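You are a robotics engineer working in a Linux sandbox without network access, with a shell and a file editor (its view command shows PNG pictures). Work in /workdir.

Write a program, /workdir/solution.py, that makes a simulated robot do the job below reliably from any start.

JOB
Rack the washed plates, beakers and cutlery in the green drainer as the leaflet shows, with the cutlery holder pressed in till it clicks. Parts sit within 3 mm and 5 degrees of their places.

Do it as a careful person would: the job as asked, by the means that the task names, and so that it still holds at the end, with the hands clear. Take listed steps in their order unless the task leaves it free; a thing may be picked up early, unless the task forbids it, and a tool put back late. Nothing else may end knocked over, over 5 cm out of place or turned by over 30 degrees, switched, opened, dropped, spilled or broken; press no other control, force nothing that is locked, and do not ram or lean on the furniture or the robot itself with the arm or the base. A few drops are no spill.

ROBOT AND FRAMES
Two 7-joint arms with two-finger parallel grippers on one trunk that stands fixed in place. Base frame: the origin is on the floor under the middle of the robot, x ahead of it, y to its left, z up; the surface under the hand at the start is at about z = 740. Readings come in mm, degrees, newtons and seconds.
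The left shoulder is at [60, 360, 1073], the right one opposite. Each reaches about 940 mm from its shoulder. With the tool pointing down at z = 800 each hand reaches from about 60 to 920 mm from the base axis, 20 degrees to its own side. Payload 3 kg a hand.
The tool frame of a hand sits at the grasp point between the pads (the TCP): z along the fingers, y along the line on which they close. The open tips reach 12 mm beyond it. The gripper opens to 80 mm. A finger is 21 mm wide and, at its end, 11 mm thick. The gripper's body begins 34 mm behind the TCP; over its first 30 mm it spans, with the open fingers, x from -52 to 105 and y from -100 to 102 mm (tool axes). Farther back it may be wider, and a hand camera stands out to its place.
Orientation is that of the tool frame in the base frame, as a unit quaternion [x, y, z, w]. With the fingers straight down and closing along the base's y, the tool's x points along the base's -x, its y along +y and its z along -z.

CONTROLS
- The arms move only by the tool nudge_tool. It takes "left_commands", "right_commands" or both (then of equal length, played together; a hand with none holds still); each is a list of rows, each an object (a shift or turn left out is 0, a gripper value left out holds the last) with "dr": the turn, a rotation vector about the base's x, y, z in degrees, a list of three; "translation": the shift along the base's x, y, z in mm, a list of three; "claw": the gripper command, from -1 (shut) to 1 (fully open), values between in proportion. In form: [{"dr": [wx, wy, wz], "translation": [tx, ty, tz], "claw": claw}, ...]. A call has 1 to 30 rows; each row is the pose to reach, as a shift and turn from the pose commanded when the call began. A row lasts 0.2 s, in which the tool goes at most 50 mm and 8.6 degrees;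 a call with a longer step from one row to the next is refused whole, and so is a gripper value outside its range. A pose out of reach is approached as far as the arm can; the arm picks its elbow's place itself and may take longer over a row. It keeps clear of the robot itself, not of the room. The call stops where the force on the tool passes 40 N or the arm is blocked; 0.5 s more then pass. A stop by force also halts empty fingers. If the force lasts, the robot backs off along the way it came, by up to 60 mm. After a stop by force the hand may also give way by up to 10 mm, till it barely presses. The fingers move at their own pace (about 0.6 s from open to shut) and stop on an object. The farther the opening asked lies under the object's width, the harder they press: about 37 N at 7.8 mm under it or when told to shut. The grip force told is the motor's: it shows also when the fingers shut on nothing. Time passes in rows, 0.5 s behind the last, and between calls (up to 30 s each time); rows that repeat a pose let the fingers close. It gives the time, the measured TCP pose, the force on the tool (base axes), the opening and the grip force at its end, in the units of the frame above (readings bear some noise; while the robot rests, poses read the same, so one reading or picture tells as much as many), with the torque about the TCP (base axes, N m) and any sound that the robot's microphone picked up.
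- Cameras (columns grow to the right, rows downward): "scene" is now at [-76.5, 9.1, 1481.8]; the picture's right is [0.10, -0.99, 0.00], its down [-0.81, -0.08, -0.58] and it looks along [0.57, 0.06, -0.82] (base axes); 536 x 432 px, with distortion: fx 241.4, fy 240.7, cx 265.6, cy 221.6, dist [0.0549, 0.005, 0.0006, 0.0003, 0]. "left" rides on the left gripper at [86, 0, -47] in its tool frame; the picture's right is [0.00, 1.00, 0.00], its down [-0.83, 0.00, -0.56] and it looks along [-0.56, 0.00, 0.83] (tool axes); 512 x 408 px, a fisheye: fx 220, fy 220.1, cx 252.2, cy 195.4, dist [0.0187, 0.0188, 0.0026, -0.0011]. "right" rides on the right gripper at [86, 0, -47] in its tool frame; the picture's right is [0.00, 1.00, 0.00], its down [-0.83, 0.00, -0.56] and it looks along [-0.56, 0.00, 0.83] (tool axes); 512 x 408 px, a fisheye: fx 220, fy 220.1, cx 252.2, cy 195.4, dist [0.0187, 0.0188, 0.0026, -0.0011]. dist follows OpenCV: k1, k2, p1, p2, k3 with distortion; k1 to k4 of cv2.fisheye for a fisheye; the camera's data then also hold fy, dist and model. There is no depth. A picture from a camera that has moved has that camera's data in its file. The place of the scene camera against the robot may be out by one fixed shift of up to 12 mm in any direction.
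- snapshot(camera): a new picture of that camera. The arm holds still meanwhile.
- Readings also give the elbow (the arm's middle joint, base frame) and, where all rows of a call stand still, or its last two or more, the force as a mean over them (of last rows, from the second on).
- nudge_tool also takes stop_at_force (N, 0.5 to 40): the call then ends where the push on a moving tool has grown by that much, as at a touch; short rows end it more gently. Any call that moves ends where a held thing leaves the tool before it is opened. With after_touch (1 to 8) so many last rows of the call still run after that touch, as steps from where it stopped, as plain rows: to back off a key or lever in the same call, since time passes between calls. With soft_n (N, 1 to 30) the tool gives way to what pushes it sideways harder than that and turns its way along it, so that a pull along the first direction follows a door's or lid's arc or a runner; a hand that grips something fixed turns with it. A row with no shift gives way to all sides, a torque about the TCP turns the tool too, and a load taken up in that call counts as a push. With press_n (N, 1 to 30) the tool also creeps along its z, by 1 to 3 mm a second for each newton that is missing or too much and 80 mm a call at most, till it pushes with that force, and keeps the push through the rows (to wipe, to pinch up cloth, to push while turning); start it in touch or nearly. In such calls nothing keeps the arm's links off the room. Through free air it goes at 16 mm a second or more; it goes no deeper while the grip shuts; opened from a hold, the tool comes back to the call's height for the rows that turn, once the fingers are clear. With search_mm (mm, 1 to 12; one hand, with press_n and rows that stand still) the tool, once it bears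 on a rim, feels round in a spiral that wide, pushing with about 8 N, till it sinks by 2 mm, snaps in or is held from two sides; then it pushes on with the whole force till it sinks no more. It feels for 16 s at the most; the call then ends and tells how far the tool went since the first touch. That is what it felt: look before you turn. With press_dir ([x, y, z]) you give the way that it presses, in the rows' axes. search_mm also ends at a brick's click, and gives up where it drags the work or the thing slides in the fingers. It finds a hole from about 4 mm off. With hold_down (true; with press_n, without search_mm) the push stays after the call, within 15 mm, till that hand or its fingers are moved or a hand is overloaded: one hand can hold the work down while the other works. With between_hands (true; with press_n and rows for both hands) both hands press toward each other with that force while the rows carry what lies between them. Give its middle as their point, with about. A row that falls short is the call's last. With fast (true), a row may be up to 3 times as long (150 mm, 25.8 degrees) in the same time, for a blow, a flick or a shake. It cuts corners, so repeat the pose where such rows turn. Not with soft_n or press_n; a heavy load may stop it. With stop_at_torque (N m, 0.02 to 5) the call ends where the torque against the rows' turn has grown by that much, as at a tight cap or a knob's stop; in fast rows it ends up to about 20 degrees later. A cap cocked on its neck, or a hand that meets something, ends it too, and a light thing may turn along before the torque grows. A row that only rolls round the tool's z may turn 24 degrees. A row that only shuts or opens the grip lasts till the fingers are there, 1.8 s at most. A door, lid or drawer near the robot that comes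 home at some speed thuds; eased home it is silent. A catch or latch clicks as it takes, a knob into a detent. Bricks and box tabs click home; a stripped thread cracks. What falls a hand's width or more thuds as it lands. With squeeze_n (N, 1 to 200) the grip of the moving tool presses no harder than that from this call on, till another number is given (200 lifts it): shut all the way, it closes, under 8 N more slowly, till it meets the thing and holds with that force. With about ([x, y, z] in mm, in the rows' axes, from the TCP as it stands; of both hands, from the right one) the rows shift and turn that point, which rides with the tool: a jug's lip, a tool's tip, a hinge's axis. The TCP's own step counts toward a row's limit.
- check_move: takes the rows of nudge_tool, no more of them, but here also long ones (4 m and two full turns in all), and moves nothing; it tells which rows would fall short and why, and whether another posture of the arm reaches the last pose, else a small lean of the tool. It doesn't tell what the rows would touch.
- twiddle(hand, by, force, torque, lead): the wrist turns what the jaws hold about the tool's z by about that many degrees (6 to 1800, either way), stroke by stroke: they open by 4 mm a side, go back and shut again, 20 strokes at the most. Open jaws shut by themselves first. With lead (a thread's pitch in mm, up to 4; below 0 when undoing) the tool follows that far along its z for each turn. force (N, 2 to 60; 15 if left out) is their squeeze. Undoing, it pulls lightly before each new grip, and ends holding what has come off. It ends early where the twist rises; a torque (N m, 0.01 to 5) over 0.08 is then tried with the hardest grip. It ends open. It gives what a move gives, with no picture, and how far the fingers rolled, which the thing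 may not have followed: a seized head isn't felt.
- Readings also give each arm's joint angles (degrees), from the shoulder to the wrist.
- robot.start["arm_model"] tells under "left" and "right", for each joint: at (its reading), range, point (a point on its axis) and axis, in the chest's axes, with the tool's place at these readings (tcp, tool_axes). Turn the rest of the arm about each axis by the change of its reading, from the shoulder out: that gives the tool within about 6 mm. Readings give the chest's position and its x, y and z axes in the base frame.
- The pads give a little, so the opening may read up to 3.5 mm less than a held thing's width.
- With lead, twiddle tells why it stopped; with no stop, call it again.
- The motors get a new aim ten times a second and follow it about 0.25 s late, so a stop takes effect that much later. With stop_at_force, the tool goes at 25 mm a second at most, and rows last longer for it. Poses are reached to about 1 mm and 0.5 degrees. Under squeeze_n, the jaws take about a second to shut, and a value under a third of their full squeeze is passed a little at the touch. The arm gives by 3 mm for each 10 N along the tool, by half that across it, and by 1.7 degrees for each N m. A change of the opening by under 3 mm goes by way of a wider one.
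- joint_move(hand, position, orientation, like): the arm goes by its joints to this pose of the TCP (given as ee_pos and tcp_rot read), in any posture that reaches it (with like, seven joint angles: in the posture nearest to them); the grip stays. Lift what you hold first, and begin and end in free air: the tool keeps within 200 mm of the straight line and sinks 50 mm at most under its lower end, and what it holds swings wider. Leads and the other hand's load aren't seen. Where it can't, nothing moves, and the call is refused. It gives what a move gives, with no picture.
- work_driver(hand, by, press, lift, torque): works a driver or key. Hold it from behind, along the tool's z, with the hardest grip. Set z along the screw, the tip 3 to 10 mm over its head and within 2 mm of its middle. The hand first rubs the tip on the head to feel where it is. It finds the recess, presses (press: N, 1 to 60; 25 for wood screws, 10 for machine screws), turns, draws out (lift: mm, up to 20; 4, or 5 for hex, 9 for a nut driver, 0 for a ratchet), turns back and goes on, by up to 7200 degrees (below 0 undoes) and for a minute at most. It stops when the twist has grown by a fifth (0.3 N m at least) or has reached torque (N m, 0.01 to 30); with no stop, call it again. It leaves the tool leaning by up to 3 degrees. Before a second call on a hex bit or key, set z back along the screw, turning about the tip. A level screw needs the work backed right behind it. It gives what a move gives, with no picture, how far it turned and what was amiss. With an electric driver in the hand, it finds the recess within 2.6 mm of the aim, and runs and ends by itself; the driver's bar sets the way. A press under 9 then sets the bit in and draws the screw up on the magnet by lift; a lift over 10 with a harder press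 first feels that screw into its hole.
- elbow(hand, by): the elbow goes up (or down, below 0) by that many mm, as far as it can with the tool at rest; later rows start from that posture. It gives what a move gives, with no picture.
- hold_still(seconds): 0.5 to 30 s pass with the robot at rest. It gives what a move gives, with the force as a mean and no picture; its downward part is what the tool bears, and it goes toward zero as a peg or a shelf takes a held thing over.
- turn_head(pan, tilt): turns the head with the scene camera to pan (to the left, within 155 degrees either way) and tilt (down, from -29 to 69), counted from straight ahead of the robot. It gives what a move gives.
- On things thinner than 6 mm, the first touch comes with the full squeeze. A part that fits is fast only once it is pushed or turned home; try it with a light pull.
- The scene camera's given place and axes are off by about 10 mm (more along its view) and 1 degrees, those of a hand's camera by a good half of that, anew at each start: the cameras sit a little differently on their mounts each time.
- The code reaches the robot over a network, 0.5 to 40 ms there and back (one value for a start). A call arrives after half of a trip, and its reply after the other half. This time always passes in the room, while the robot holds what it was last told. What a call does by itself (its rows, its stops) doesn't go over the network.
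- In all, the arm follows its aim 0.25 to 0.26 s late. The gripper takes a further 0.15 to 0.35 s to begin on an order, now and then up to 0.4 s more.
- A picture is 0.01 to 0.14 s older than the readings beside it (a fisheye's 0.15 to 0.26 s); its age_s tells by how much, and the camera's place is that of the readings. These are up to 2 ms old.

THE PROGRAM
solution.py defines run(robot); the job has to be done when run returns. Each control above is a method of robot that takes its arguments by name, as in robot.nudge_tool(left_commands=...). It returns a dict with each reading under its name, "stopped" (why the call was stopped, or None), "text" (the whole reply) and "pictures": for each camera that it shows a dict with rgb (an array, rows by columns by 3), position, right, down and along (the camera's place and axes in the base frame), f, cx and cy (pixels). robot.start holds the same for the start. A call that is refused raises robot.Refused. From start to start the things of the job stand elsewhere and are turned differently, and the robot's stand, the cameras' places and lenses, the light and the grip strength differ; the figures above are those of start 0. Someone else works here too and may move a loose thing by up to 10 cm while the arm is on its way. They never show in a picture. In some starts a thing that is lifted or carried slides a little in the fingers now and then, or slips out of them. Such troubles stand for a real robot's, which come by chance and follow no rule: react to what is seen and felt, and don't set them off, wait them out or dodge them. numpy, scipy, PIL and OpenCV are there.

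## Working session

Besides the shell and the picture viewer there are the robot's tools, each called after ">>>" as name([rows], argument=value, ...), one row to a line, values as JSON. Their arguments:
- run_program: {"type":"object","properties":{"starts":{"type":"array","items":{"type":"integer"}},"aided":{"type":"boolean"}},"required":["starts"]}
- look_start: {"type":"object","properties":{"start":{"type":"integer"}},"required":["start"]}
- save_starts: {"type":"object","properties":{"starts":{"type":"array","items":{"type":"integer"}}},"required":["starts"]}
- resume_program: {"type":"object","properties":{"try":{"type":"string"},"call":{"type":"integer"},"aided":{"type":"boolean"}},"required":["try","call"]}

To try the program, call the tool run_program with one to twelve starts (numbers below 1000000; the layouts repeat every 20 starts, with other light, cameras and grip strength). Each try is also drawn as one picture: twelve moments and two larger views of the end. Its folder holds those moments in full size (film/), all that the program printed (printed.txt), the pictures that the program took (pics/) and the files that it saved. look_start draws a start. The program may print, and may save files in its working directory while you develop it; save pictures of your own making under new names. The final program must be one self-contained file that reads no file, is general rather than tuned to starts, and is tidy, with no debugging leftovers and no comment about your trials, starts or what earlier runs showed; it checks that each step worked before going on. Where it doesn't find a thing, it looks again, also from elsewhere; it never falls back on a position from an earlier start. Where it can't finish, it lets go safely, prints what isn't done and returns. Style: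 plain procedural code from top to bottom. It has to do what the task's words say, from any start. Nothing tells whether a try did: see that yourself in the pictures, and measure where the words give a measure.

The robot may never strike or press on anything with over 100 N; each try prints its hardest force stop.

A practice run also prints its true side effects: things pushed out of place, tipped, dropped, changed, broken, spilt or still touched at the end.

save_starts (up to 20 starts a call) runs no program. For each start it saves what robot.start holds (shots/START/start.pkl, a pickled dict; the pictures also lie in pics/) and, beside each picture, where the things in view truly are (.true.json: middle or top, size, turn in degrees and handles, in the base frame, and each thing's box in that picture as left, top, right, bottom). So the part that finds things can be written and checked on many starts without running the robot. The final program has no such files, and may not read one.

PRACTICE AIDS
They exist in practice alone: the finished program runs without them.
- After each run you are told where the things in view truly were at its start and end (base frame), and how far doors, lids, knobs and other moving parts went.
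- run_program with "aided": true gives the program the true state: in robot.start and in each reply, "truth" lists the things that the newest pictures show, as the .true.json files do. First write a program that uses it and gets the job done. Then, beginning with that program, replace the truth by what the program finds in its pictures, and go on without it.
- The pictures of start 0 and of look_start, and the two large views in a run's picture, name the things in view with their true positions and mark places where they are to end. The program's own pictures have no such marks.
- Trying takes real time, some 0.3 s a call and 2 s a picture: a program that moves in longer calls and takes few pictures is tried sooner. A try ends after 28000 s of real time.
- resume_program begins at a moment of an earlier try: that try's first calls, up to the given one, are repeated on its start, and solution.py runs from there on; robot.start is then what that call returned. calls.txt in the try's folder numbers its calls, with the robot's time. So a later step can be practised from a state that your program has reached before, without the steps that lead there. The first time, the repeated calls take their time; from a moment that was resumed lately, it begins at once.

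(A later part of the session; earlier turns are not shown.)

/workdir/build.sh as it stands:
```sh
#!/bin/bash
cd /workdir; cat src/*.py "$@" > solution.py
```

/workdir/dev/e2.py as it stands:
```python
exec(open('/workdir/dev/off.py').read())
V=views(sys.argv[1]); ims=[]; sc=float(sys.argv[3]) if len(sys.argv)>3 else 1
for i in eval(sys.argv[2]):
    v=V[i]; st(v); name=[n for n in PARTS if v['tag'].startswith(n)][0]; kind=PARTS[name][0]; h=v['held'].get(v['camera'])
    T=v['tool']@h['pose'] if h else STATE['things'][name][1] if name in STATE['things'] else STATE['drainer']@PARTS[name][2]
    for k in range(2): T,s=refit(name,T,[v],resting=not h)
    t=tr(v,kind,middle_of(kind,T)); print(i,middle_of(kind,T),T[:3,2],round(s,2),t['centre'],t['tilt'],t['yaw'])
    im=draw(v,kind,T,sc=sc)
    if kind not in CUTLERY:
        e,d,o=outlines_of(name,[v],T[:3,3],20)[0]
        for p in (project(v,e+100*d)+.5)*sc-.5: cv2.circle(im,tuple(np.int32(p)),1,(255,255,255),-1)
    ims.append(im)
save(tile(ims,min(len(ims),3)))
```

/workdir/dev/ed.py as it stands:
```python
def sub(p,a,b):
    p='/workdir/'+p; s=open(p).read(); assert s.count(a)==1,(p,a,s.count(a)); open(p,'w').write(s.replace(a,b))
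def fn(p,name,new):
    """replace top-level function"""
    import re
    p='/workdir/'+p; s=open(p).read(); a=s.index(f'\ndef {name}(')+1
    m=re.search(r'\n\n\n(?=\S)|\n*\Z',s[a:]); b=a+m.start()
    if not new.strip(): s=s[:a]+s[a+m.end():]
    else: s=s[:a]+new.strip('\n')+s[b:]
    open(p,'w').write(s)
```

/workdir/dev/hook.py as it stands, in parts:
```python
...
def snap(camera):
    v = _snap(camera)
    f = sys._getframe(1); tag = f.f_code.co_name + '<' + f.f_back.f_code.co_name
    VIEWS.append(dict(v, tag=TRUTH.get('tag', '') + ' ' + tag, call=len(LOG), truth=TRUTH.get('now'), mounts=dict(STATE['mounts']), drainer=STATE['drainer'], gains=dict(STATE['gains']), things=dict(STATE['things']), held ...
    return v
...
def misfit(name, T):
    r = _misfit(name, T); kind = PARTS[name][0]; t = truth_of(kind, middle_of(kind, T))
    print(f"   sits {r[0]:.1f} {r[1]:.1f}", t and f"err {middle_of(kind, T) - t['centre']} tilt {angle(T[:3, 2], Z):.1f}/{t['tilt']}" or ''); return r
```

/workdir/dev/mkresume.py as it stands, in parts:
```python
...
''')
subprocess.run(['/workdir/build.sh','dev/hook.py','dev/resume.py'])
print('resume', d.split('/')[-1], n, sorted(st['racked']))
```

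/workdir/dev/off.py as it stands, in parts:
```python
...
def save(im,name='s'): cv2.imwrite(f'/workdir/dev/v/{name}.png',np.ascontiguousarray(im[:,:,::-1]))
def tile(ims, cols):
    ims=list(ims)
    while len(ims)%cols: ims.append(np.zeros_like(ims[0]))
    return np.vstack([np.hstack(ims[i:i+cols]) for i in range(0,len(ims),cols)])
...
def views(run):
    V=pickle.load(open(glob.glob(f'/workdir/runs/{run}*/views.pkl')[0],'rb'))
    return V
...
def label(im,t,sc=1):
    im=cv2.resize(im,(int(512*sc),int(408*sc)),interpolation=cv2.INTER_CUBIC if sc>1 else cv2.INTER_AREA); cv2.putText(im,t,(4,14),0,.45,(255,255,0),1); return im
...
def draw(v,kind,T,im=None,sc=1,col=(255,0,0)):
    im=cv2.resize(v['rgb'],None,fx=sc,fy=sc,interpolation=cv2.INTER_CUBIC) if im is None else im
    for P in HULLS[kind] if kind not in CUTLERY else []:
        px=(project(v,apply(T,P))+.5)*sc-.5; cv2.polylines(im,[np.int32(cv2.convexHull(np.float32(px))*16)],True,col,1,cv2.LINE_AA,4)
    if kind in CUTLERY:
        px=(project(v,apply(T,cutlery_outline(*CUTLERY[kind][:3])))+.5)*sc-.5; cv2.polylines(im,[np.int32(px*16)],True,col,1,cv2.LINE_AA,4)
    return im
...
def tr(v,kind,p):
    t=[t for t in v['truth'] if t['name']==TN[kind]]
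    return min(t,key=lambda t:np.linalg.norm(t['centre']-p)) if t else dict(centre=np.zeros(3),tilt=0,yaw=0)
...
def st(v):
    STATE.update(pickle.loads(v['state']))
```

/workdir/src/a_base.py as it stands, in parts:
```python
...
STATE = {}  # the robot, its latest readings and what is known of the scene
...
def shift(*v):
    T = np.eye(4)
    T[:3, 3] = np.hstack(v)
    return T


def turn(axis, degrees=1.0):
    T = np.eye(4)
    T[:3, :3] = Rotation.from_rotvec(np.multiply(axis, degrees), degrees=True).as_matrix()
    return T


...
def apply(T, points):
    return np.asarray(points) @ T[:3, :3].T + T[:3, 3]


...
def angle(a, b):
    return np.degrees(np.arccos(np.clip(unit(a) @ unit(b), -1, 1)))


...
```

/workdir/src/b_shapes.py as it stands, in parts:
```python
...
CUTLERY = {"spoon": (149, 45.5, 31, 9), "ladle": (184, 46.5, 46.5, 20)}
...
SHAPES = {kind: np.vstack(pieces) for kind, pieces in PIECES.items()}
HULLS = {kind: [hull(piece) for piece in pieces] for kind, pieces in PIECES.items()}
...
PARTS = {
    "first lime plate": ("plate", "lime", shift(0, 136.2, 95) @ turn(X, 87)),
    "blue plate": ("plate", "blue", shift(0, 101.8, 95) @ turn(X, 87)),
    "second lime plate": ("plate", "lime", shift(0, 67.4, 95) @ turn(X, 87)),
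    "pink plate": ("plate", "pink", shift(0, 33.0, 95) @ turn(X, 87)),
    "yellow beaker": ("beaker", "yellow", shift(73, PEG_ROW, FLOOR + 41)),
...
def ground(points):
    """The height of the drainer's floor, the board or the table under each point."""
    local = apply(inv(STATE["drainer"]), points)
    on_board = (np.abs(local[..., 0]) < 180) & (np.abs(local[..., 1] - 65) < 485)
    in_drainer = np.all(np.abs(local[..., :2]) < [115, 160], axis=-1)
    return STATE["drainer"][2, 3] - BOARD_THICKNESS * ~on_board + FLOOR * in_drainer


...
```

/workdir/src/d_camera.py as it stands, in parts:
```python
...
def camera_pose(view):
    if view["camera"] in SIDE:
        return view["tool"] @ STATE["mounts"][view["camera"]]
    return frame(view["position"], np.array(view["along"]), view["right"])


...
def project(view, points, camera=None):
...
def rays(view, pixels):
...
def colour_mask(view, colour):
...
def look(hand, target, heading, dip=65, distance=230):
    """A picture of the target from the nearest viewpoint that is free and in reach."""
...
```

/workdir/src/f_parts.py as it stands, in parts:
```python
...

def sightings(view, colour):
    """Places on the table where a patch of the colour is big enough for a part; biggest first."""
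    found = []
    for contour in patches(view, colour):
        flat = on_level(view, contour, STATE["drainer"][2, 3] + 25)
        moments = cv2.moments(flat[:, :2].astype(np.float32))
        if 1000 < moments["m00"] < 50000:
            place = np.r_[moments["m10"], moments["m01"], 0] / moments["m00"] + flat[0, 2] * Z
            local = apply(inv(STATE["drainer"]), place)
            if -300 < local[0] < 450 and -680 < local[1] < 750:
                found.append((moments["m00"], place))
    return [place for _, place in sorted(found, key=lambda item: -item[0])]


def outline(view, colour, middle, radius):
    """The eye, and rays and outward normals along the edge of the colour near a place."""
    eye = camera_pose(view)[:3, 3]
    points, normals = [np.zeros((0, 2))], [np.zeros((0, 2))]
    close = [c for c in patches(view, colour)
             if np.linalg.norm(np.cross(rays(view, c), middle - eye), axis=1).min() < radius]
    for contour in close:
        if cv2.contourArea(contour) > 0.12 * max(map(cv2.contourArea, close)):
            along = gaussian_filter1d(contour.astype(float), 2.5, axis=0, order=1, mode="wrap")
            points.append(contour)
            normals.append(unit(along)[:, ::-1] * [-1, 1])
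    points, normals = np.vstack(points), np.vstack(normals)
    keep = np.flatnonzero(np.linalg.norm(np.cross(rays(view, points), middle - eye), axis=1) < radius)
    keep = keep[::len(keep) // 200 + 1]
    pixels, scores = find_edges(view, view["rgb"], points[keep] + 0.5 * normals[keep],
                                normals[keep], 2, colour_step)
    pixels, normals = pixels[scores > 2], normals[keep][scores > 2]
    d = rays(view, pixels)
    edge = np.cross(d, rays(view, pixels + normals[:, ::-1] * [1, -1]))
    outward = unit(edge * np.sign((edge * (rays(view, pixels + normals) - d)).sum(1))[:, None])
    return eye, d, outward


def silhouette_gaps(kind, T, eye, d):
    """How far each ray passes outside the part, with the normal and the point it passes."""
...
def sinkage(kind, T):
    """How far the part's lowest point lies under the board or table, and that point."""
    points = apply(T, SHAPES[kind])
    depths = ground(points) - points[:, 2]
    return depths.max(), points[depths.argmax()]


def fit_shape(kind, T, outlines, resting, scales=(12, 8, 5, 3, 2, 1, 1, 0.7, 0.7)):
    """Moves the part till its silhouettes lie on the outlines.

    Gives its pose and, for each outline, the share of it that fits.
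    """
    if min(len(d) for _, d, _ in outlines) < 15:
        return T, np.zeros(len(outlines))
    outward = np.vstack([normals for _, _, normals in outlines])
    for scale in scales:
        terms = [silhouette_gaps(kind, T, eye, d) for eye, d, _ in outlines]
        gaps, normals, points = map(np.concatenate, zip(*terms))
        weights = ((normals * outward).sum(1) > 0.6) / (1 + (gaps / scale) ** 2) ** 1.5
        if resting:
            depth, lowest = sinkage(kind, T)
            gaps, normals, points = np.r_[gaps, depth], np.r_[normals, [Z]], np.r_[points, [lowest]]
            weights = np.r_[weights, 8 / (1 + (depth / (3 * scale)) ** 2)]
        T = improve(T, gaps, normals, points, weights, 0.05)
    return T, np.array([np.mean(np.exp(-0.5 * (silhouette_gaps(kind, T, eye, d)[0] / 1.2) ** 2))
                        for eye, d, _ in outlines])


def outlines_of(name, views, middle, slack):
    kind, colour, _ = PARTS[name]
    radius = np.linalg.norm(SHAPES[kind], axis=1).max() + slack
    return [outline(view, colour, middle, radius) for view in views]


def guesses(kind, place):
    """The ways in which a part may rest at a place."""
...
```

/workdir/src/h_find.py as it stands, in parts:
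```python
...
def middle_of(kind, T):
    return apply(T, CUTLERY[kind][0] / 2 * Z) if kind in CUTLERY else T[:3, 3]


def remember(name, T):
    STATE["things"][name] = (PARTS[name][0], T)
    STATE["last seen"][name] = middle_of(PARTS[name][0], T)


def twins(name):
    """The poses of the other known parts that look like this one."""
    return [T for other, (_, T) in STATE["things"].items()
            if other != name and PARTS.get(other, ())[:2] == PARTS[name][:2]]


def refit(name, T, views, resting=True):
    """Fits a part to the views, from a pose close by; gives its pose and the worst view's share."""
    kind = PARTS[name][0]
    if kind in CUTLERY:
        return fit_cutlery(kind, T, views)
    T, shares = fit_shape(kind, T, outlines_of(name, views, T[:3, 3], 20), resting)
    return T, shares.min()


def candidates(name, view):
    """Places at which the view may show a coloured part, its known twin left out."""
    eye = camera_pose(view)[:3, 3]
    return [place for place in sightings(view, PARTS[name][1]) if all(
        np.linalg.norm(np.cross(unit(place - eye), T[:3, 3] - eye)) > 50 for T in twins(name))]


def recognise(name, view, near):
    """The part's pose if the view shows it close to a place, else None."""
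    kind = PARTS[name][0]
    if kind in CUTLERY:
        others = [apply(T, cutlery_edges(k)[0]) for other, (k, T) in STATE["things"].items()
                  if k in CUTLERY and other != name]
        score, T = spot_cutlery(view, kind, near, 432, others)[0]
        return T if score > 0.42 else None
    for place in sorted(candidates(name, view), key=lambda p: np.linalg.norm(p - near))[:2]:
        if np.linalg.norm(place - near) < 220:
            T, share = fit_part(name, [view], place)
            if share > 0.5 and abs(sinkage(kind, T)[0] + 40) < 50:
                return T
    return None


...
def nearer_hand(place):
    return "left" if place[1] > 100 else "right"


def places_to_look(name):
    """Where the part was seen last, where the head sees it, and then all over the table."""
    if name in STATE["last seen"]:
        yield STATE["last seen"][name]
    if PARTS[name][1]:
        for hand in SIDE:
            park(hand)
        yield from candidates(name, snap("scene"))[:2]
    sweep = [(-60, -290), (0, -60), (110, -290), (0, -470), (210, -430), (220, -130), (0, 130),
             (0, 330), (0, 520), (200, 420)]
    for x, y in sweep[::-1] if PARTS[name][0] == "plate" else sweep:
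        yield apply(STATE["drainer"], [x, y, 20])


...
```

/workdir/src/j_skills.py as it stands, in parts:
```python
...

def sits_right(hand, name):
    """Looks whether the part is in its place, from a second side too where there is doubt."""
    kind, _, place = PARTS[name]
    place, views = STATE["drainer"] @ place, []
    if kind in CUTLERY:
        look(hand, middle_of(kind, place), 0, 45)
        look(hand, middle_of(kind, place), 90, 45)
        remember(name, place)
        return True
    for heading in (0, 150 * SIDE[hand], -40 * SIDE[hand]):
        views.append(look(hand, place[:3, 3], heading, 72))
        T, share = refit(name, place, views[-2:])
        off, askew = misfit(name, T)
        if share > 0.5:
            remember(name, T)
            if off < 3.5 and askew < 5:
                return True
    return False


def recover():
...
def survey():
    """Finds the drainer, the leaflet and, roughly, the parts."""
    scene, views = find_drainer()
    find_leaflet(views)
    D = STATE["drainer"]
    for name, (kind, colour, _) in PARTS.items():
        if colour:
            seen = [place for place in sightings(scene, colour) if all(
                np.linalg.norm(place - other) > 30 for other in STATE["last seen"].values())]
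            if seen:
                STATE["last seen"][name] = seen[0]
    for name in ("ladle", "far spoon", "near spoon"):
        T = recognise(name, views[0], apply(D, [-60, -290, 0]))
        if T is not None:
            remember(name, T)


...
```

>>> run_program(starts=[21,23], aided=true)

```text
start 21: the program ran to its end; ended at 789 s after 410 calls; force stops 0; side effects: none; picture: runs/019_start21/film.png
truly, at the start (base frame, mm): small plate middle [415.0, 295.0, 763.0], turned -90.0 degrees; small plate middle [676.0, 488.0, 763.0], turned 3.0 degrees; small plate middle [626.0, 312.0, 763.0], turned -180.0 degrees; small plate middle [457.0, 523.0, 763.0], turned -51.0 degrees; beaker middle [735.0, -205.0, 781.0], turned 10.0 degrees; beaker middle [561.0, -283.0, 791.0], turned 18.0 degrees; beaker middle [708.0, 8.0, 787.0], turned -122.0 degrees; rice spoon middle [490.0, -255.0, 755.0], turned 27.0 degrees; rice spoon middle [433.0, -255.0, 755.0], turned 27.0 degrees; small ladle middle [370.0, -273.0, 761.0], turned 101.0 degrees; cutlery holder middle [492.0, -367.0, 788.0], turned -88.0 degrees; drainer leaflet middle [862.0, 155.0, 873.0], turned -90.0 degrees; long draining board middle [505.0, 90.0, 754.0], turned -90.0 degrees; dish drainer middle [505.0, 25.0, 794.0], turned -90.0 degrees
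truly, at the end (base frame, mm): small plate middle [505.0, 93.0, 844.0], turned -161.0 degrees; small plate middle [505.0, 127.0, 845.0], turned 5.0 degrees; small plate middle [505.0, 161.0, 846.0], turned -121.0 degrees; small plate middle [457.0, 523.0, 763.0], turned -51.0 degrees; beaker middle [735.0, -205.0, 781.0], turned 10.0 degrees; beaker middle [561.0, -283.0, 791.0], turned 18.0 degrees; beaker middle [708.0, 8.0, 787.0], turned -122.0 degrees; rice spoon middle [490.0, -255.0, 755.0], turned 27.0 degrees; rice spoon middle [433.0, -255.0, 755.0], turned 27.0 degrees; small ladle middle [370.0, -273.0, 761.0], turned 100.0 degrees; cutlery holder middle [492.0, -367.0, 788.0], turned -88.0 degrees
its 2.3 1.6 err [ 2.3  0.5 -1.7] tilt 88.2/86
== blue plate call 105 t 197
   grasp left at [675.2 487.6 761.9] tilt 1/-26 tool [ 0.2  0.5 14.4] cost 0 comfort 96 0.2s
   hand: shift [-0.2 -7.  -1.4] turn 5.6 w 5.8 err [ 1.7  0.3 -4.6] tilt 81.5/81
   sits 2.2 1.8 err [-1.8 -0.2 -0.2] tilt 86.2/86
   sits 5.6 7.7 err [4.1 3.4 1.2] tilt 93.3/86
   sits 3.1 4.1 err [ 0.7 -2.9 -1.2] tilt 82.9/86
   grasp left at [504.9 127.6 843.6] tilt 85/-90 tool [ 19.6  42.3 -10.7] cost 0 comfort 79 0.3s
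   hand: shift [-2.1 -2.1  5.1] turn 1.8 w 5.4 err [ 4.4  1.4 -6. ] tilt 85.2/85
   sits 2.8 2.1 err [-2.4  0.5  0.1] tilt 87.7/86
   sits 7.6 9.8 err [5.4 4.8 1.6] tilt 96.0/86
   sits 5.9 5.5 err [-3.9 -4.3 -1.3] tilt 81.9/86
   grasp left at [504.7 127.  843.5] tilt 85/-90 tool [ 19.2  42.3 -10.7] cost 0 comfort 79 0.2s
   hand: shift [-1.6  0.2  4.5] turn 0.7 w 3.7 err [ 3.9  1.4 -6.5] tilt 86.0/86
   sits 2.6 2.6 err [-2.1  0.6 -0.9] tilt 87.6/86
   sits 2.3 2.2 err [-2.   0.4 -0.7] tilt 88.0/86
   sits 3.3 3.9 err [-2.  -2.4 -2. ] tilt 83.3/86
== second lime plate call 178 t 336
   grasp left at [414.1 295.1 762. ] tilt 1/-121 tool [ 0.6 -0.4 15.3] cost 0 comfort 24 0.3s
   hand: shift [ 0.9 -0.5  4.2] turn 1.0 w 4.2 err [ 0.3  0.7 -3.3] tilt 87.1/86
   sits 1.6 1.1 err [ 0.6  0.5 -0.7] tilt 87.8/86
   sits 3.5 5.1 err [0.3 2.5 0.1] tilt 92.1/86
   sits 5.6 3.4 err [-1.6  4.4 -0.4] tilt 90.4/86
   grasp right at [505.5  95.1 844.7] tilt 90/-91 tool [21.1 -0.2 -0.6] cost 0 comfort 84 0.2s
   hand: shift [-0.7 -4.3  2.8] turn 1.7 w 5.4 err [ 1.4  1.2 -4.9] tilt 85.4/85
   sits 1.3 0.9 err [ 0.7  0.  -0.8] tilt 87.6/86
   sits 1.6 1.0 err [ 0.1  0.4 -1.2] tilt 86.0/86
   sits 1.7 0.9 err [ 0.   0.5 -1.2] tilt 86.1/86
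   grasp right at [505.7  95.7 845.1] tilt 92/-91 tool [23.4 -0.2 -0.5] cost 0 comfort 82 0.1s
   hand: shift [ 1.4 -2.3  2.6] turn 2.5 w 4.7 err [ 0.3  1.2 -4.3] tilt 84.8/84
   sits 0.7 0.2 err [ 0.  -0.1 -1. ] tilt 86.8/87
   sits 1.1 1.5 err [-0.4  0.3 -1.3] tilt 86.4/87
   sits 2.3 2.5 err [-1.7 -1.2 -1.2] tilt 85.0/87
   grasp right at [505.6  95.6 845.1] tilt 92/-89 tool [23.   0.2  0.5] cost 0 comfort 84 0.1s
   hand: shift [0.8 2.  5.6] turn 2.1 w 3.1 err [ 1.3  1.  -3.9] tilt 89.2/89
   sits 1.3 1.1 err [ 0.9 -0.2  0.2] tilt 87.5/86
   sits 2.6 0.5 err [ 0.2  1.4 -0.2] tilt 86.5/86
   sits 2.1 2.6 err [-1.5 -1.3 -0.7] tilt 84.5/86
second lime plate: it was not found
second lime plate: it was not found
second lime plate: it was not found
real 1096

start 23: the program ran to its end; ended at 401 s after 211 calls; force stops 0; side effects: none; picture: runs/019_start23/film.png
truly, at the start (base frame, mm): small plate middle [365.0, 345.0, 763.0], turned -90.0 degrees; small plate middle [568.0, 561.0, 763.0], turned -167.0 degrees; small plate middle [545.0, 345.0, 763.0], turned -90.0 degrees; small plate middle [365.0, 525.0, 763.0], turned -90.0 degrees; beaker middle [572.0, -389.0, 781.0], turned 39.0 degrees; beaker middle [679.0, -331.0, 781.0], turned -164.0 degrees; beaker middle [692.0, -124.0, 781.0], turned -142.0 degrees; rice spoon middle [440.0, -205.0, 755.0], turned 26.0 degrees; rice spoon middle [383.0, -205.0, 755.0], turned 26.0 degrees; small ladle middle [320.0, -223.0, 761.0], turned 100.0 degrees; cutlery holder middle [513.0, -220.0, 788.0], turned 0.0 degrees; drainer leaflet middle [776.0, 173.0, 873.0], turned -90.0 degrees; long draining board middle [455.0, 140.0, 754.0], turned -90.0 degrees; dish drainer middle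 [455.0, 75.0, 794.0], turned -90.0 degrees
truly, at the end (base frame, mm): small plate middle [455.0, 143.0, 845.0], turned 177.0 degrees; small plate middle [455.0, 176.0, 844.0], turned 180.0 degrees; small plate middle [455.0, 211.0, 844.0], turned -6.0 degrees; small plate middle [365.0, 525.0, 763.0], turned -90.0 degrees; beaker middle [572.0, -389.0, 781.0], turned 39.0 degrees; beaker middle [679.0, -331.0, 781.0], turned -164.0 degrees; beaker middle [692.0, -124.0, 781.0], turned -142.0 degrees; rice spoon middle [440.0, -205.0, 755.0], turned 26.0 degrees; rice spoon middle [383.0, -205.0, 755.0], turned 26.0 degrees; small ladle middle [320.0, -223.0, 761.0], turned 100.0 degrees; cutlery holder middle [513.0, -220.0, 788.0], turned 0.0 degrees
3.7 err [ 2.2  1.1 -6.1] tilt 86.5/86
   sits 1.7 1.5 err [ 1.8 -0.   0.7] tilt 88.1/86
== blue plate call 39 t 82
   grasp left at [567.5 560.7 761.8] tilt 1/28 tool [-0.3  0.6 22.4] cost 0 comfort 70 0.2s
   hand: shift [-4.8 -1.6  6. ] turn 1.4 w 3.8 err [ 5.3  1.1 -6.7] tilt 85.9/86
   sits 0.5 0.6 err [-0.   0.6  0.5] tilt 87.5/87
== second lime plate call 58 t 118
   grasp left at [364.2 345.2 762.4] tilt 1/-97 tool [  0.5  -0.1 -29.7] cost 0 comfort 20 0.4s
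   hand: shift [-2.3 -0.6  5.3] turn 0.9 w 4.0 err [ 0.7  0.9 -5.3] tilt 87.5/87
   sits 1.7 1.5 err [ 0.5  0.8 -0.2] tilt 88.5/86
   sits 1.5 0.8 err [ 0.3  0.5 -0.5] tilt 87.4/86
   sits 1.4 1.1 err [-0.3  0.1 -0.9] tilt 85.9/86
   grasp left at [455.3 143.2 843.9] tilt 86/-90 tool [ 19.8  42.4 -10.5] cost 0 comfort 130 0.3s
second lime plate: it is no longer where it was
   grasp left at [454.6 143.5 844. ] tilt 86/-90 tool [ 19.8  42.4 -10.3] cost 0 comfort 130 0.2s
   hand: shift [-0.1 -1.3  4.7] turn 0.4 w 4.4 err [ 1.3  1.1 -5. ] tilt 86.7/87
   sits 1.2 1.0 err [ 0.9 -0.3 -1.6] tilt 86.9/86
   sits 1.4 0.2 err [-0.   0.5 -1.5] tilt 87.2/86
   sits 1.6 0.9 err [-0.4  0.5 -1.7] tilt 86.1/86
   grasp left at [455.3 143.2 844. ] tilt 86/-90 tool [ 19.8  42.4 -10.4] cost 0 comfort 129 0.3s
   hand: shift [ 1.  -3.1  3.9] turn 1.4 w 5.3 err [ 0.5  0.1 -3.9] tilt 85.8/85
   sits 2.0 1.2 err [ 1.7  0.1 -1.3] tilt 88.1/86
   sits 1.1 0.3 err [ 0.3  0.1 -1.5] tilt 87.2/86
   sits 1.6 0.9 err [-0.7  0.3 -1.8] tilt 86.2/86
   grasp left at [454.9 143.1 844.1] tilt 86/-90 tool [ 19.9  42.4 -10.4] cost 0 comfort 130 0.2s
   hand: shift [ 2.1 -2.2  5. ] turn 0.6 w 4.5 err [ 0.8  0.4 -4.9] tilt 87.0/86
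   sits 1.6 1.3 err [ 1.   1.3 -1.3] tilt 88.3/86
   sits 1.6 0.9 err [ 0.2  1.7 -1.3] tilt 87.9/86
   sits 1.3 0.8 err [-0.2  1.2 -1.7] tilt 86.3/86
   grasp left at [454.4 142.8 844.2] tilt 86/-90 tool [ 19.8  42.4 -10.4] cost 0 comfort 130 0.2s
   hand: shift [ 3.  -1.8  5.4] turn 1.4 w 4.6 err [ 0.4  0.1 -4.4] tilt 87.3/87
   sits 1.7 1.2 err [ 1.5 -0.4 -0.6] tilt 87.0/86
   sits 1.3 0.9 err [ 0.1  0.3 -0.5] tilt 87.4/86
   sits 1.5 1.3 err [-0.5  0.  -1.1] tilt 85.7/86
   grasp left at [454.8 143.  844. ] tilt 86/-90 tool [ 19.9  42.4 -10.5] cost 0 comfort 130 0.3s
   hand: shift [ 0.1 -1.   5.5] turn 1.0 w 4.1 err [ 1.   1.  -5.6] tilt 87.4/87
   sits 1.6 1.1 err [ 0.6  0.6 -0.3] tilt 88.0/86
   sits 1.6 0.8 err [ 0.6  0.5 -0.4] tilt 87.6/86
   sits 1.6 1.1 err [-0.2  0.4 -0.9] tilt 86.0/86
real 593
```

```bash
cd /workdir && cat > dev/e3.py <<'E'
exec(open('/workdir/dev/off.py').read())
def own(name,o):
    eye,d,out=o; keep=np.ones(len(d),bool)
    for other,(k,T) in STATE['things'].items():
        if other!=name and PARTS.get(other,(0,0))[1] and len(d):
            g=silhouette_gaps(k,T,eye,d)[0]
            keep&= (g>3) if PARTS[other][:2]==PARTS[name][:2] else (np.abs(g)>2)
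    return eye,d[keep],out[keep]
ims=[]
for run in ('019_start21','019_start23'):
  V=views(run); k=0
  for i,v in enumerate(V):
    if 'look<sits' not in v['tag']: k=0; continue
    st(v); name=[n for n in PARTS if v['tag'].startswith(n)][0]; kind=PARTS[name][0]; P=STATE['drainer']@PARTS[name][2]
    o=own(name,outlines_of(name,[v],P[:3,3],10)[0]); row=f"{i} {name[:6]} v{k} n{len(o[1])}"; k+=1
    for P0 in (P,shift(P[:3,3]-75*Z)@turn(X,15)@shift(75*Z-P[:3,3])@P):
        T,s=fit_shape(kind,P0,[o],True,(3,2,1,1,.7,.7)); t=tr(v,kind,T[:3,3]); g=silhouette_gaps(kind,T,*o[:2])[0]
        row+=f" | {(T[:3,3]-t['centre']).round(0)} {angle(T[:3,2],Z)-t['tilt']:.0f} s{s[0]:.2f} in{np.mean(g<-2.5):.2f} out{np.mean(g>2.5):.2f}"
    if i%2: print(row)
    if run=='019_start21' and len(ims)<6 and i in range(int(sys.argv[1]),200):
        im=draw(v,kind,P)
        for p in project(v,o[0]+100*o[1]): cv2.circle(im,tuple(np.int32(p)),1,(255,255,255),-1)
        ims.append(im[60:340,110:410])
save(cv2.resize(tile(ims,3),None,fx=1.5,fy=1.5))
E
python dev/e3.py 36
```

```text
15 first  v1 n81 | [ 0.  0. -2.] 1 s0.53 in0.31 out0.01 | [-1.  4. -1.] 23 s0.28 in0.35 out0.23
23 first  v1 n84 | [ 1.  1. -1.] 4 s0.51 in0.29 out0.00 | [-1.  4. -1.] 23 s0.29 in0.36 out0.25
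33 blue p v1 n61 | [-3. -1. -0.] 0 s0.49 in0.49 out0.00 | [ 4. -8.  2.] 10 s0.10 in0.25 out0.54
39 blue p v1 n50 | [-2.  0.  0.] 3 s0.53 in0.46 out0.00 | [-0.  1. -0.] 26 s0.18 in0.38 out0.34
45 blue p v1 n42 | [-3. -1. -1.] 0 s0.65 in0.33 out0.00 | [  9. -12.   1.] 14 s0.19 in0.07 out0.69
51 second v1 n117 | [-0.  1. -1.] 3 s0.47 in0.39 out0.03 | [-2.  4. -2.] 28 s0.31 in0.44 out0.15
63 second v0 n75 | [ 3. -1. -1.] 0 s0.57 in0.32 out0.01 | [2. 0. 1.] 13 s0.47 in0.47 out0.03
65 second v2 n93 | [ 0.  1. -1.] 0 s0.62 in0.25 out0.01 | [ 0.  3. -1.] 25 s0.19 in0.33 out0.42
69 second v0 n115 | [ 1. -1. -1.] -1 s0.48 in0.37 out0.00 | [-3. -0.  1.] 13 s0.47 in0.47 out0.03
71 second v2 n98 | [-1.  0. -1.] -0 s0.69 in0.18 out0.00 | [ 2.  7. -0.] 22 s0.25 in0.29 out0.36
83 second v1 n104 | [-2. -2. -1.] -2 s0.77 in0.03 out0.07 | [-3. -4. -1.] -3 s0.77 in0.01 out0.09
11 first  v0 n96 | [ 2. -0.  1.] 2 s0.73 in0.14 out0.01 | [1. 1. 2.] 14 s0.59 in0.31 out0.00
15 blue p v0 n114 | [-0.  1.  1.] 1 s0.54 in0.13 out0.00 | [-3.  1.  2.] 13 s0.40 in0.54 out0.02
19 second v0 n80 | [ 1.  1. -0.] 2 s0.56 in0.25 out0.00 | [-2.  0.  1.] 14 s0.43 in0.50 out0.01
21 second v2 n99 | [-0.  0. -1.] -0 s0.88 in0.09 out0.00 | [ 2. -6. -1.] 1 s0.28 in0.44 out0.16
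27 second v0 n81 | [ 1.  0. -1.] 2 s0.54 in0.28 out0.00 | [-2.  0.  0.] 14 s0.43 in0.52 out0.02
29 second v2 n106 | [-0.  0. -2.] 0 s0.85 in0.09 out0.00 | [ -2. -12.  -0.] 7 s0.17 in0.52 out0.29
33 second v0 n83 | [ 2.  0. -1.] 2 s0.57 in0.11 out0.00 | [-2.  0.  0.] 14 s0.41 in0.52 out0.05
35 second v2 n94 | [-0.  0. -2.] 0 s0.87 in0.07 out0.00 | [ 1. -8. -2.] 1 s0.21 in0.48 out0.22
39 second v0 n84 | [ 2.  1. -1.] 2 s0.59 in0.17 out0.00 | [-3.  1.  0.] 15 s0.42 in0.49 out0.05
41 second v2 n106 | [-0.  1. -2.] 0 s0.80 in0.15 out0.00 | [  2. -14.   0.] 12 s0.13 in0.53 out0.29
45 second v0 n81 | [ 2.  0. -0.] 2 s0.53 in0.30 out0.00 | [-2.  0.  1.] 13 s0.43 in0.51 out0.00
47 second v2 n101 | [-0.  0. -1.] -0 s0.82 in0.14 out0.00 | [ 2. -9. -0.] 4 s0.18 in0.54 out0.20
51 second v0 n85 | [ 1.  0. -1.] 1 s0.46 in0.38 out0.00 | [-3.  0.  1.] 15 s0.40 in0.52 out0.05
53 second v2 n107 | [-0.  0. -1.] -0 s0.83 in0.12 out0.00 | [  1. -11.   0.] 4 s0.16 in0.50 out0.30
```

View /workdir/dev/v/s.png

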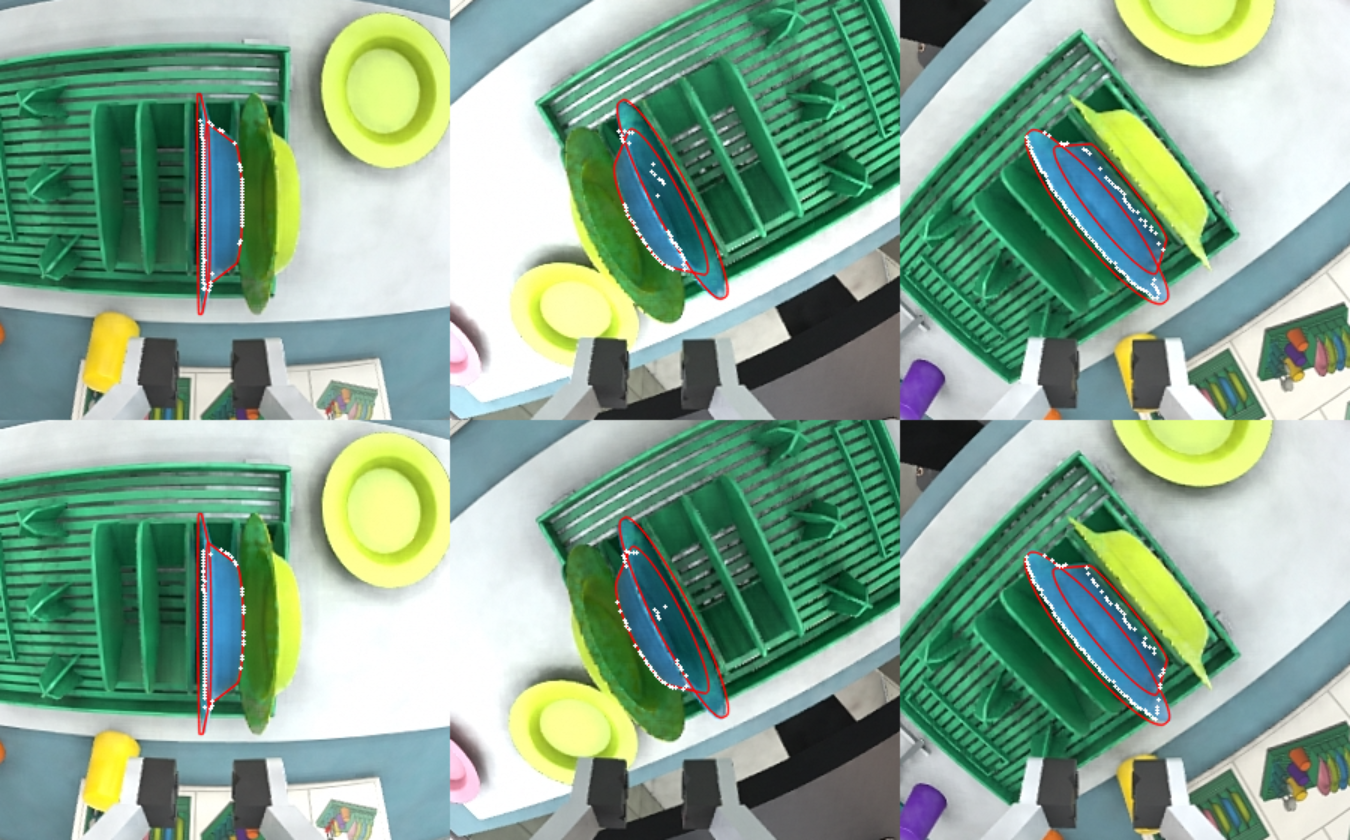

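```bash
cd /workdir && python - <<'E'
exec(open('/workdir/dev/ed.py').read())
fn('src/f_parts.py','patches','''
def twins(name):
    """The poses of the other known parts that look like this one."""
    return [T for other, (_, T) in STATE["things"].items()
            if other != name and PARTS.get(other, ())[:2] == PARTS[name][:2]]


def patches(view, name):
    """The contours of the patches that have the part's colour, its known twin left out."""
    kind, colour, _ = PARTS[name]
    mask = cv2.morphologyEx(np.uint8(colour_mask(view, colour)), cv2.MORPH_CLOSE,
                            np.ones((3, 3), np.uint8))
    mask[cover(view, [apply(T, piece) for T in twins(name) for piece in HULLS[kind]])] = 0
    contours = cv2.findContours(mask, cv2.RETR_EXTERNAL, cv2.CHAIN_APPROX_NONE)[0]
    return [contour[:, 0] for contour in contours if len(contour) > 16]
''')
sub('src/f_parts.py','''def sightings(view, colour):
    """Places on the table where a patch of the colour is big enough for a part; biggest first."""
    found = []
    for contour in patches(view, colour):''','''def sightings(view, name):
    """Places on the table where a patch of the part's colour is big enough; biggest first."""
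    found = []
    for contour in patches(view, name):''')
sub('src/f_parts.py','''def outline(view, colour, middle, radius):
    """The eye, and rays and outward normals along the edge of the colour near a place."""
    eye = camera_pose(view)[:3, 3]
    points, normals = [np.zeros((0, 2))], [np.zeros((0, 2))]
    close = [c for c in patches(view, colour)''','''def outline(view, name, middle, slack):
    """The eye, and rays and outward normals along the edge of the part's colour near a place."""
    eye = camera_pose(view)[:3, 3]
    radius = np.linalg.norm(SHAPES[PARTS[name][0]], axis=1).max() + slack
    points, normals = [np.zeros((0, 2))], [np.zeros((0, 2))]
    close = [c for c in patches(view, name)''')
sub('src/f_parts.py','''    pixels, normals = pixels[scores > 2], normals[keep][scores > 2]
    d = rays(view, pixels)
''','''    for other, (kind, T) in STATE["things"].items():
        if other != name and other in STATE["racked"] | {"first lime plate"} and len(pixels):
            scores *= np.abs(silhouette_gaps(kind, T, eye, rays(view, pixels))[0] - 1) > 3
    pixels, normals = pixels[scores > 2], normals[keep][scores > 2]
    d = rays(view, pixels)
'''.replace('''other != name and other in STATE["racked"] | {"first lime plate"} and len(pixels)''','''other != name and other in PARTS and kind not in CUTLERY and len(pixels)'''))
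fn('src/f_parts.py','outlines_of','')
fn('src/f_parts.py','fit_part','''
def fit_part(name, view, place):
    """The best pose of a coloured part near a place, and how well the view bears it out."""
    kind, _, own_place = PARTS[name]
    eye, d, outward = outline(view, name, place, 25)
    fits = [fit_shape(kind, T, [(eye, d[::3], outward[::3])], True)
            for T in guesses(kind, place) + [STATE["drainer"] @ own_place]]
    T = min(fits, key=lambda fit: min(abs(sinkage(kind, fit[0])[0]), 20) / 100 - fit[1])[0]
    return fit_shape(kind, T, [outline(view, name, T[:3, 3], 8)], True)
''')
sub('src/f_parts.py','''    Gives its pose and, for each outline, the share of it that fits.''','''    Gives its pose and the share that fits of the outline that fits worst.''')
sub('src/f_parts.py','''        return T, np.zeros(len(outlines))''','''        return T, 0''')
sub('src/f_parts.py','''    return T, np.array([np.mean(np.exp(-0.5 * (silhouette_gaps(kind, T, eye, d)[0] / 1.2) ** 2))
                        for eye, d, _ in outlines])''','''    return T, min(np.mean(np.exp(-0.5 * (silhouette_gaps(kind, T, eye, d)[0] / 1.2) ** 2))
                  for eye, d, _ in outlines)''')
fn('src/d_camera.py','cover','''
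def cover(view, shapes):
    """The pixels that the convex shapes cover."""
    mask = np.zeros(view["rgb"].shape[:2], np.uint8)
    for points in shapes:
        pixels = np.clip(project(view, points), -2000, 2000).astype(np.int32)
        cv2.fillConvexPoly(mask, cv2.convexHull(pixels), 1)
    return cv2.dilate(mask, np.ones((5, 5), np.uint8)) > 0
''')
fn('src/h_find.py','twins',''); fn('src/h_find.py','candidates','')
sub('src/h_find.py','''    T, shares = fit_shape(kind, T, outlines_of(name, views, T[:3, 3], 20), resting)
    return T, shares.min()''','''    return fit_shape(kind, T, [outline(view, name, T[:3, 3], 20) for view in views], resting)''')
sub('src/h_find.py','sorted(candidates(name, view),','sorted(sightings(view, name),')
sub('src/h_find.py','candidates(name, snap("scene"))','sightings(snap("scene"), name)')
sub('src/h_find.py','fit_part(name, [view], place)','fit_part(name, view, place)')
sub('src/j_skills.py','sightings(scene, colour)','sightings(scene, name)')
fn('src/j_skills.py','sits_right','''
def sits_right(hand, name):
    """Looks whether the part is in its place, from other sides too where there is doubt."""
    kind, _, place = PARTS[name]
    place = STATE["drainer"] @ place
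    if kind in CUTLERY:
        look(hand, middle_of(kind, place), 0, 45)
        look(hand, middle_of(kind, place), 90, 45)
        remember(name, place)
        return True
    for heading in (-40, 0, -90) if kind == "plate" else (60, 0, -40):
        eye, d, outward = outline(look(hand, place[:3, 3], heading, 72), name, place[:3, 3], 10)
        T, share = fit_shape(kind, place, [(eye, d, outward)], True, (3, 2, 1, 1, 0.7, 0.7))
        off, askew = misfit(name, T)
        if (share > 0.4 and off < 4 and askew < 6
                and np.mean(silhouette_gaps(kind, T, eye, d)[0] > 2.5) < 0.12):
            remember(name, T)
            return True
    return False
''')
sub('dev/hook.py','''print(f"   sits {r[0]:.1f} {r[1]:.1f}",''','''print(f"   sits {r[0]:.1f} {r[1]:.1f} s{sys._getframe(1).f_locals.get('share', 0):.2f}",''')
sub('dev/e2.py','outlines_of(name,[v],T[:3,3],20)[0]','outline(v,name,T[:3,3],20)')
E
cat > dev/e3.py <<'E'
exec(open('/workdir/dev/off.py').read())
for run in sys.argv[1:]:
  V=views(run)
  for i,v in enumerate(V):
    if 'look<find' not in v['tag'] or 'drainer' in v['tag']: continue
    st(v); name=[n for n in PARTS if v['tag'].startswith(n)][0]; kind=PARTS[name][0]
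    T=recognise(name,v,STATE['last seen'][name])
    if T is None: print(i,'none',end='; '); continue
    t=tr(v,kind,T[:3,3]); print(i,(T[:3,3]-t['centre']).round(0),round(angle(T[:3,2],Z)-t['tilt']),end='; ')
E
python dev/e3.py 019_start21 019_start23; ls runs/019_start23/*.pkl;  grep -c . runs/019_start21/printed.txt; head -12 runs/019_start21/printed.txt
```

```text
8 [-1.  0. -0.] 1; 10 [-4. -9. 20.] 164; 11 [-1.  1. -1.] 1; 17 [-0.  1. -2.] 0; 19 [ 0.  0. -2.] 0; 25 [-0.  0. -2.] 0; 29 [-1. -0. -1.] 1; 35 [-0.  1. -0.] -1; 41 [-0.  0. -1.] -1; 47 [-1.  0. -1.] 1; 53 [1. 3. 0.] 8; 54 none; 55 none; 56 none; 57 none; 58 none; 59 [-1. -1. -1.] -1; 60 [ 1.  2. -0.] 4; 66 [1. 3. 0.] 7; 72 [1. 3. 0.] 7; 73 none; 74 none; 75 none; 76 none; 77 none; 78 [-1. -2. -1.] -1; 79 [1. 4. 0.] 5; 85 none; 86 none; 87 none; 88 none; 89 [ 1. -7. -2.] -5; 90 [30. -1. -9.] -18; 91 none; 92 none; 93 none; 94 [-1. -0. -0.] -1; 95 none; 96 none; 97 none; 98 none; 99 [ 41.  -7. -49.] -64; 100 none; 101 none; 102 none; 103 [19. -6. -2.] -6; 104 none; 105 none; 106 none; 107 [-1. -1. -0.] -1; 108 none; 109 none; 110 none; 111 none; 112 [-42.  -3.  -0.] 13; 113 none; 114 none; 115 none; 116 none; 117 none; 118 none; 119 none; 120 [-1. -2. -1.] -2; 121 none; 122 none; 123 none; 124 none; 125 [-42.  -4.  -0.] 14; 126 none; 8 [-1.  0. -0.] 1; 12 [-1. -0. -1.] 1; 16 [-1.  0. -1.] 1; 22 [ 0.  0. -1.] 0; 24 [-0.  1. -1.] 0; 30 [ 0.  0. -2.] 0; 36 [-0.  0. -2.] 0; 42 [-1.  1. -2.] 0; 48 [-0. -0. -1.] 0; runs/019_start23/log.pkl
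runs/019_start23/state_18.pkl
runs/019_start23/state_39.pkl
runs/019_start23/state_58.pkl
runs/019_start23/views.pkl
61
drainer [504.8  24.7 749.7] -0.17 [array([9. , 2.4, 2.2]), array([-2. ,  0.2,  8.5])] leaflet [766.2 157.7]
== first lime plate call 18 t 40
   grasp left at [625.2 312.1 762.6] tilt 1/15 tool [-0.1  0.6 -1.7] cost 0 comfort 75 0.2s
first lime plate: it is no longer where it was
first lime plate: there is no way to take it
   grasp left at [571.7 350.4 762.2] tilt 1/-7 tool [ 0.1  0.8 -3.3] cost 0 comfort 61 0.2s
   hand: shift [ -0.7 -10.9  -3.9] turn 9.1 w 8.0 err [ 1.1  0.7 -5.9] tilt 78.0/78
   sits 1.6 2.1 err [ 1.6  0.6 -1.5] tilt 88.8/86
   sits 1.1 2.3 err [ 0.7  0.8 -1.4] tilt 89.2/86
   sits 1.4 2.2 err [ 0.2 -0.7 -2.6] tilt 84.8/86
   grasp left at [504.8 161.6 843.6] tilt 86/-90 tool [ 20.   42.3 -10.8] cost 0 comfort 92 0.1s
first lime plate: it is no longer where it was
```

```bash
cd /workdir && python dev/e2.py 019_start21 10,53,54,73,74,85
```

```text
10 [505.23 160.85 844.72] [-0.   -1.    0.05] 0 [415.0, 295.0, 763.0] 0 -90.0
53 [506.75  96.28 845.35] [-0.02 -1.   -0.07] 0.56 [505.0, 93.0, 845.0] 86 -164.0
54 [497.73  81.82 845.56] [-0.07 -0.99 -0.1 ] 0.47 [505.0, 93.0, 845.0] 86 -164.0
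73 [483.45  77.4  844.88] [ 0.05 -1.   -0.01] 0.52 [505.0, 92.0, 845.0] 87 -167.0
74 [507.58  99.59 845.15] [-0.02 -1.   -0.05] 0.39 [505.0, 92.0, 845.0] 87 -167.0
85 [505.62  95.69 845.22] [-0.01 -1.   -0.05] 0.5 [505.0, 93.0, 844.0] 86 -161.0Traceback (most recent call last):
  File "/workdir/dev/e2.py", line 13, in <module>
    save(tile(ims,min(len(ims),3)))
         ~~~~^^^^^^^^^^^^^^^^^^^^^
  File "<string>", line 19, in tile
    return _nx.concatenate(arrs, 1, dtype=dtype, casting=casting)
           ~~~~~~~~~~~~~~~^^^^^^^^^^^^^^^^^^^^^^^^^^^^^^^^^^^^^^^
ValueError: all the input array dimensions except for the concatenation axis must match exactly, but along dimension 0, the array at index 0 has size 408 and the array at index 2 has size 432
```

View /workdir/dev/v/s.png

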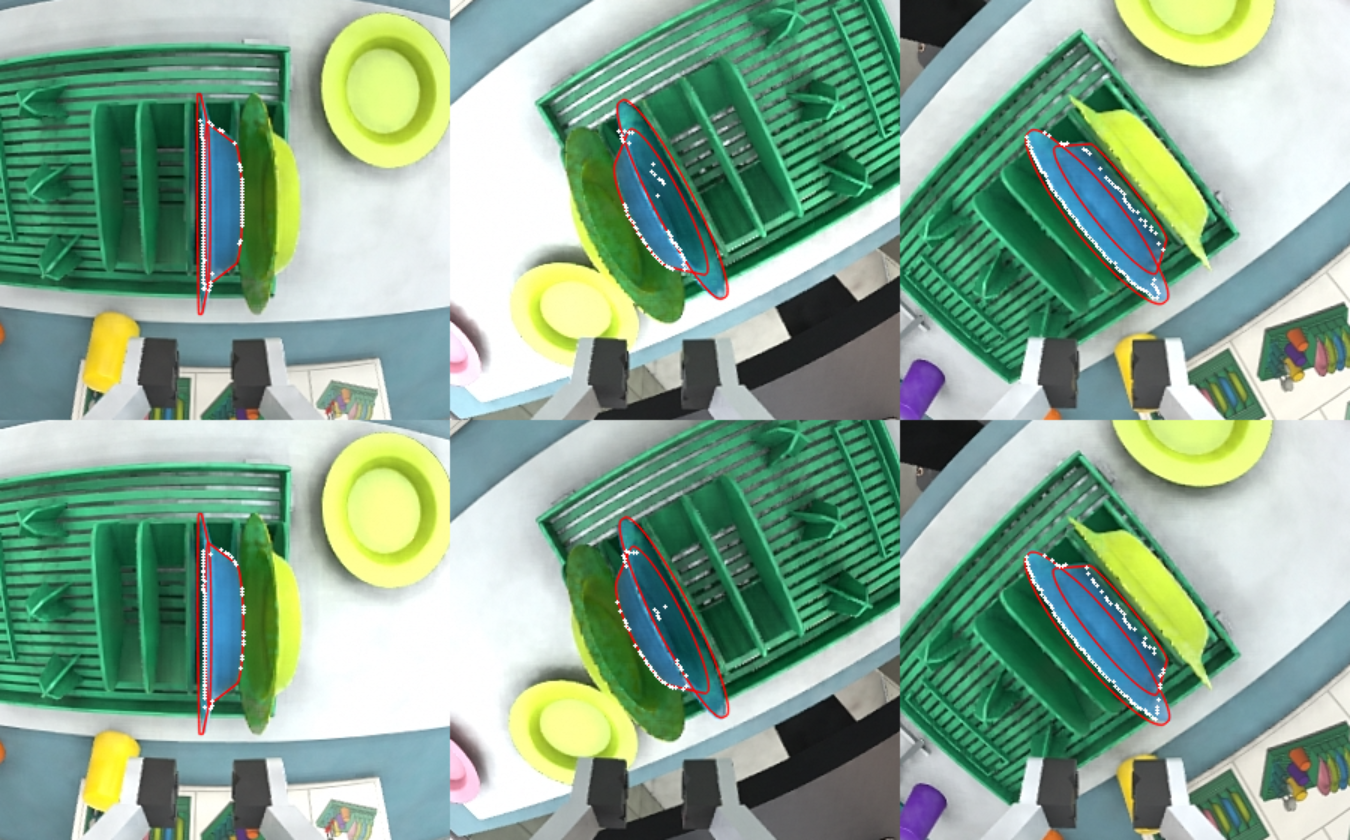

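```bash
cd /workdir && cat > dev/e4.py <<'E'
exec(open('/workdir/dev/off.py').read())
V=views(sys.argv[1]); ims=[]
for i in eval(sys.argv[2]):
    v=V[i]; st(v); name=[n for n in PARTS if v['tag'].startswith(n)][0]; kind=PARTS[name][0]; STATE['things'].pop(name,None)
    near=STATE['last seen'][name]; im=v['rgb'].copy()
    for place in sorted(sightings(v,name),key=lambda p:np.linalg.norm(p-near))[:1]:
        eye,d,o=outline(v,name,place,25)
        for T in guesses(kind,place):
            T2,s=fit_shape(kind,T,[(eye,d[::3],o[::3])],True); print(i,round(angle(T[:3,2],Z)),'->',T2[:3,3].round(0),round(angle(T2[:3,2],Z)),round(s,2),round(sinkage(kind,T2)[0],1)) if s>.45 else 0
        T,s=fit_part(name,v,place); draw(v,kind,T,im)
        for p in project(v,eye+100*d): cv2.circle(im,tuple(np.int32(p)),1,(255,0,255),-1)
    ims.append(label(im,str(i)))
save(tile(ims,min(len(ims),3)))
E
python dev/e4.py 019_start21 10,
```

```text
10 0 -> [572. 351. 762.] 1 0.97 1.3
10 180 -> [569. 341. 783.] 164 0.98 0.0
10 35 -> [572. 351. 762.] 2 0.99 2.5
10 35 -> [572. 351. 762.] 1 0.97 1.4
10 35 -> [572. 351. 761.] 2 0.99 2.5
10 35 -> [572. 351. 762.] 1 0.97 1.5
10 80 -> [571. 352. 772.] 14 0.53 0.1
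```

View /workdir/dev/v/s.png

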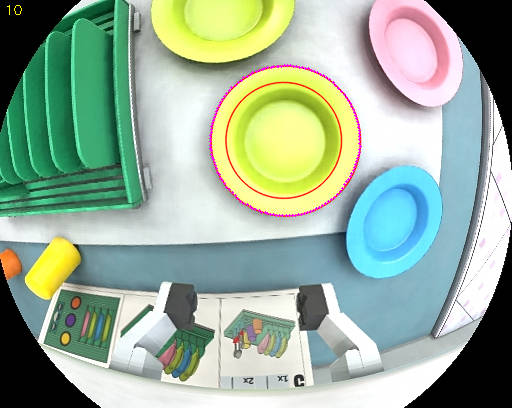

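```bash
cd /workdir && python - <<'E'
exec(open('/workdir/dev/ed.py').read())
sub('src/f_parts.py','''    T = min(fits, key=lambda fit: min(abs(sinkage(kind, fit[0])[0]), 20) / 100 - fit[1])[0]
''','''    T = min(fits, key=lambda fit: unlikeliness(kind, fit[0]) - fit[1])[0]
''')
sub('src/f_parts.py','''def fit_part(''','''def unlikeliness(kind, T):
    """A handicap for poses that hover, sink in or stand higher than they need to."""
    height = T[2, 3] - ground(T[:3, 3])
    return np.clip(abs(sinkage(kind, T)[0]) - 3, 0, 20) / 100 + min(height, 30) / 300


def fit_part(''')
sub('src/h_find.py','''"left" if place[1] > 100 else "right"''','''"left" if apply(inv(STATE["drainer"]), place)[1] > 10 else "right"''')
E
python dev/e3.py 019_start21 | cut -c1-200; ./build.sh dev/hook.py && python -c "import solution"
```

```text
8 [-1.  0. -0.] 1; 10 [-1.  1. -1.] 2; 11 [-1.  0. -1.] 1; 17 [-0.  1. -2.] 0; 19 [ 0.  0. -2.] 0; 25 [-0.  0. -2.] 0; 29 [-1. -0. -1.] 1; 35 [-0.  1. -0.] -1; 41 [-0.  0. -1.] -1; 47 [-1.  0. -1.] 0;
```

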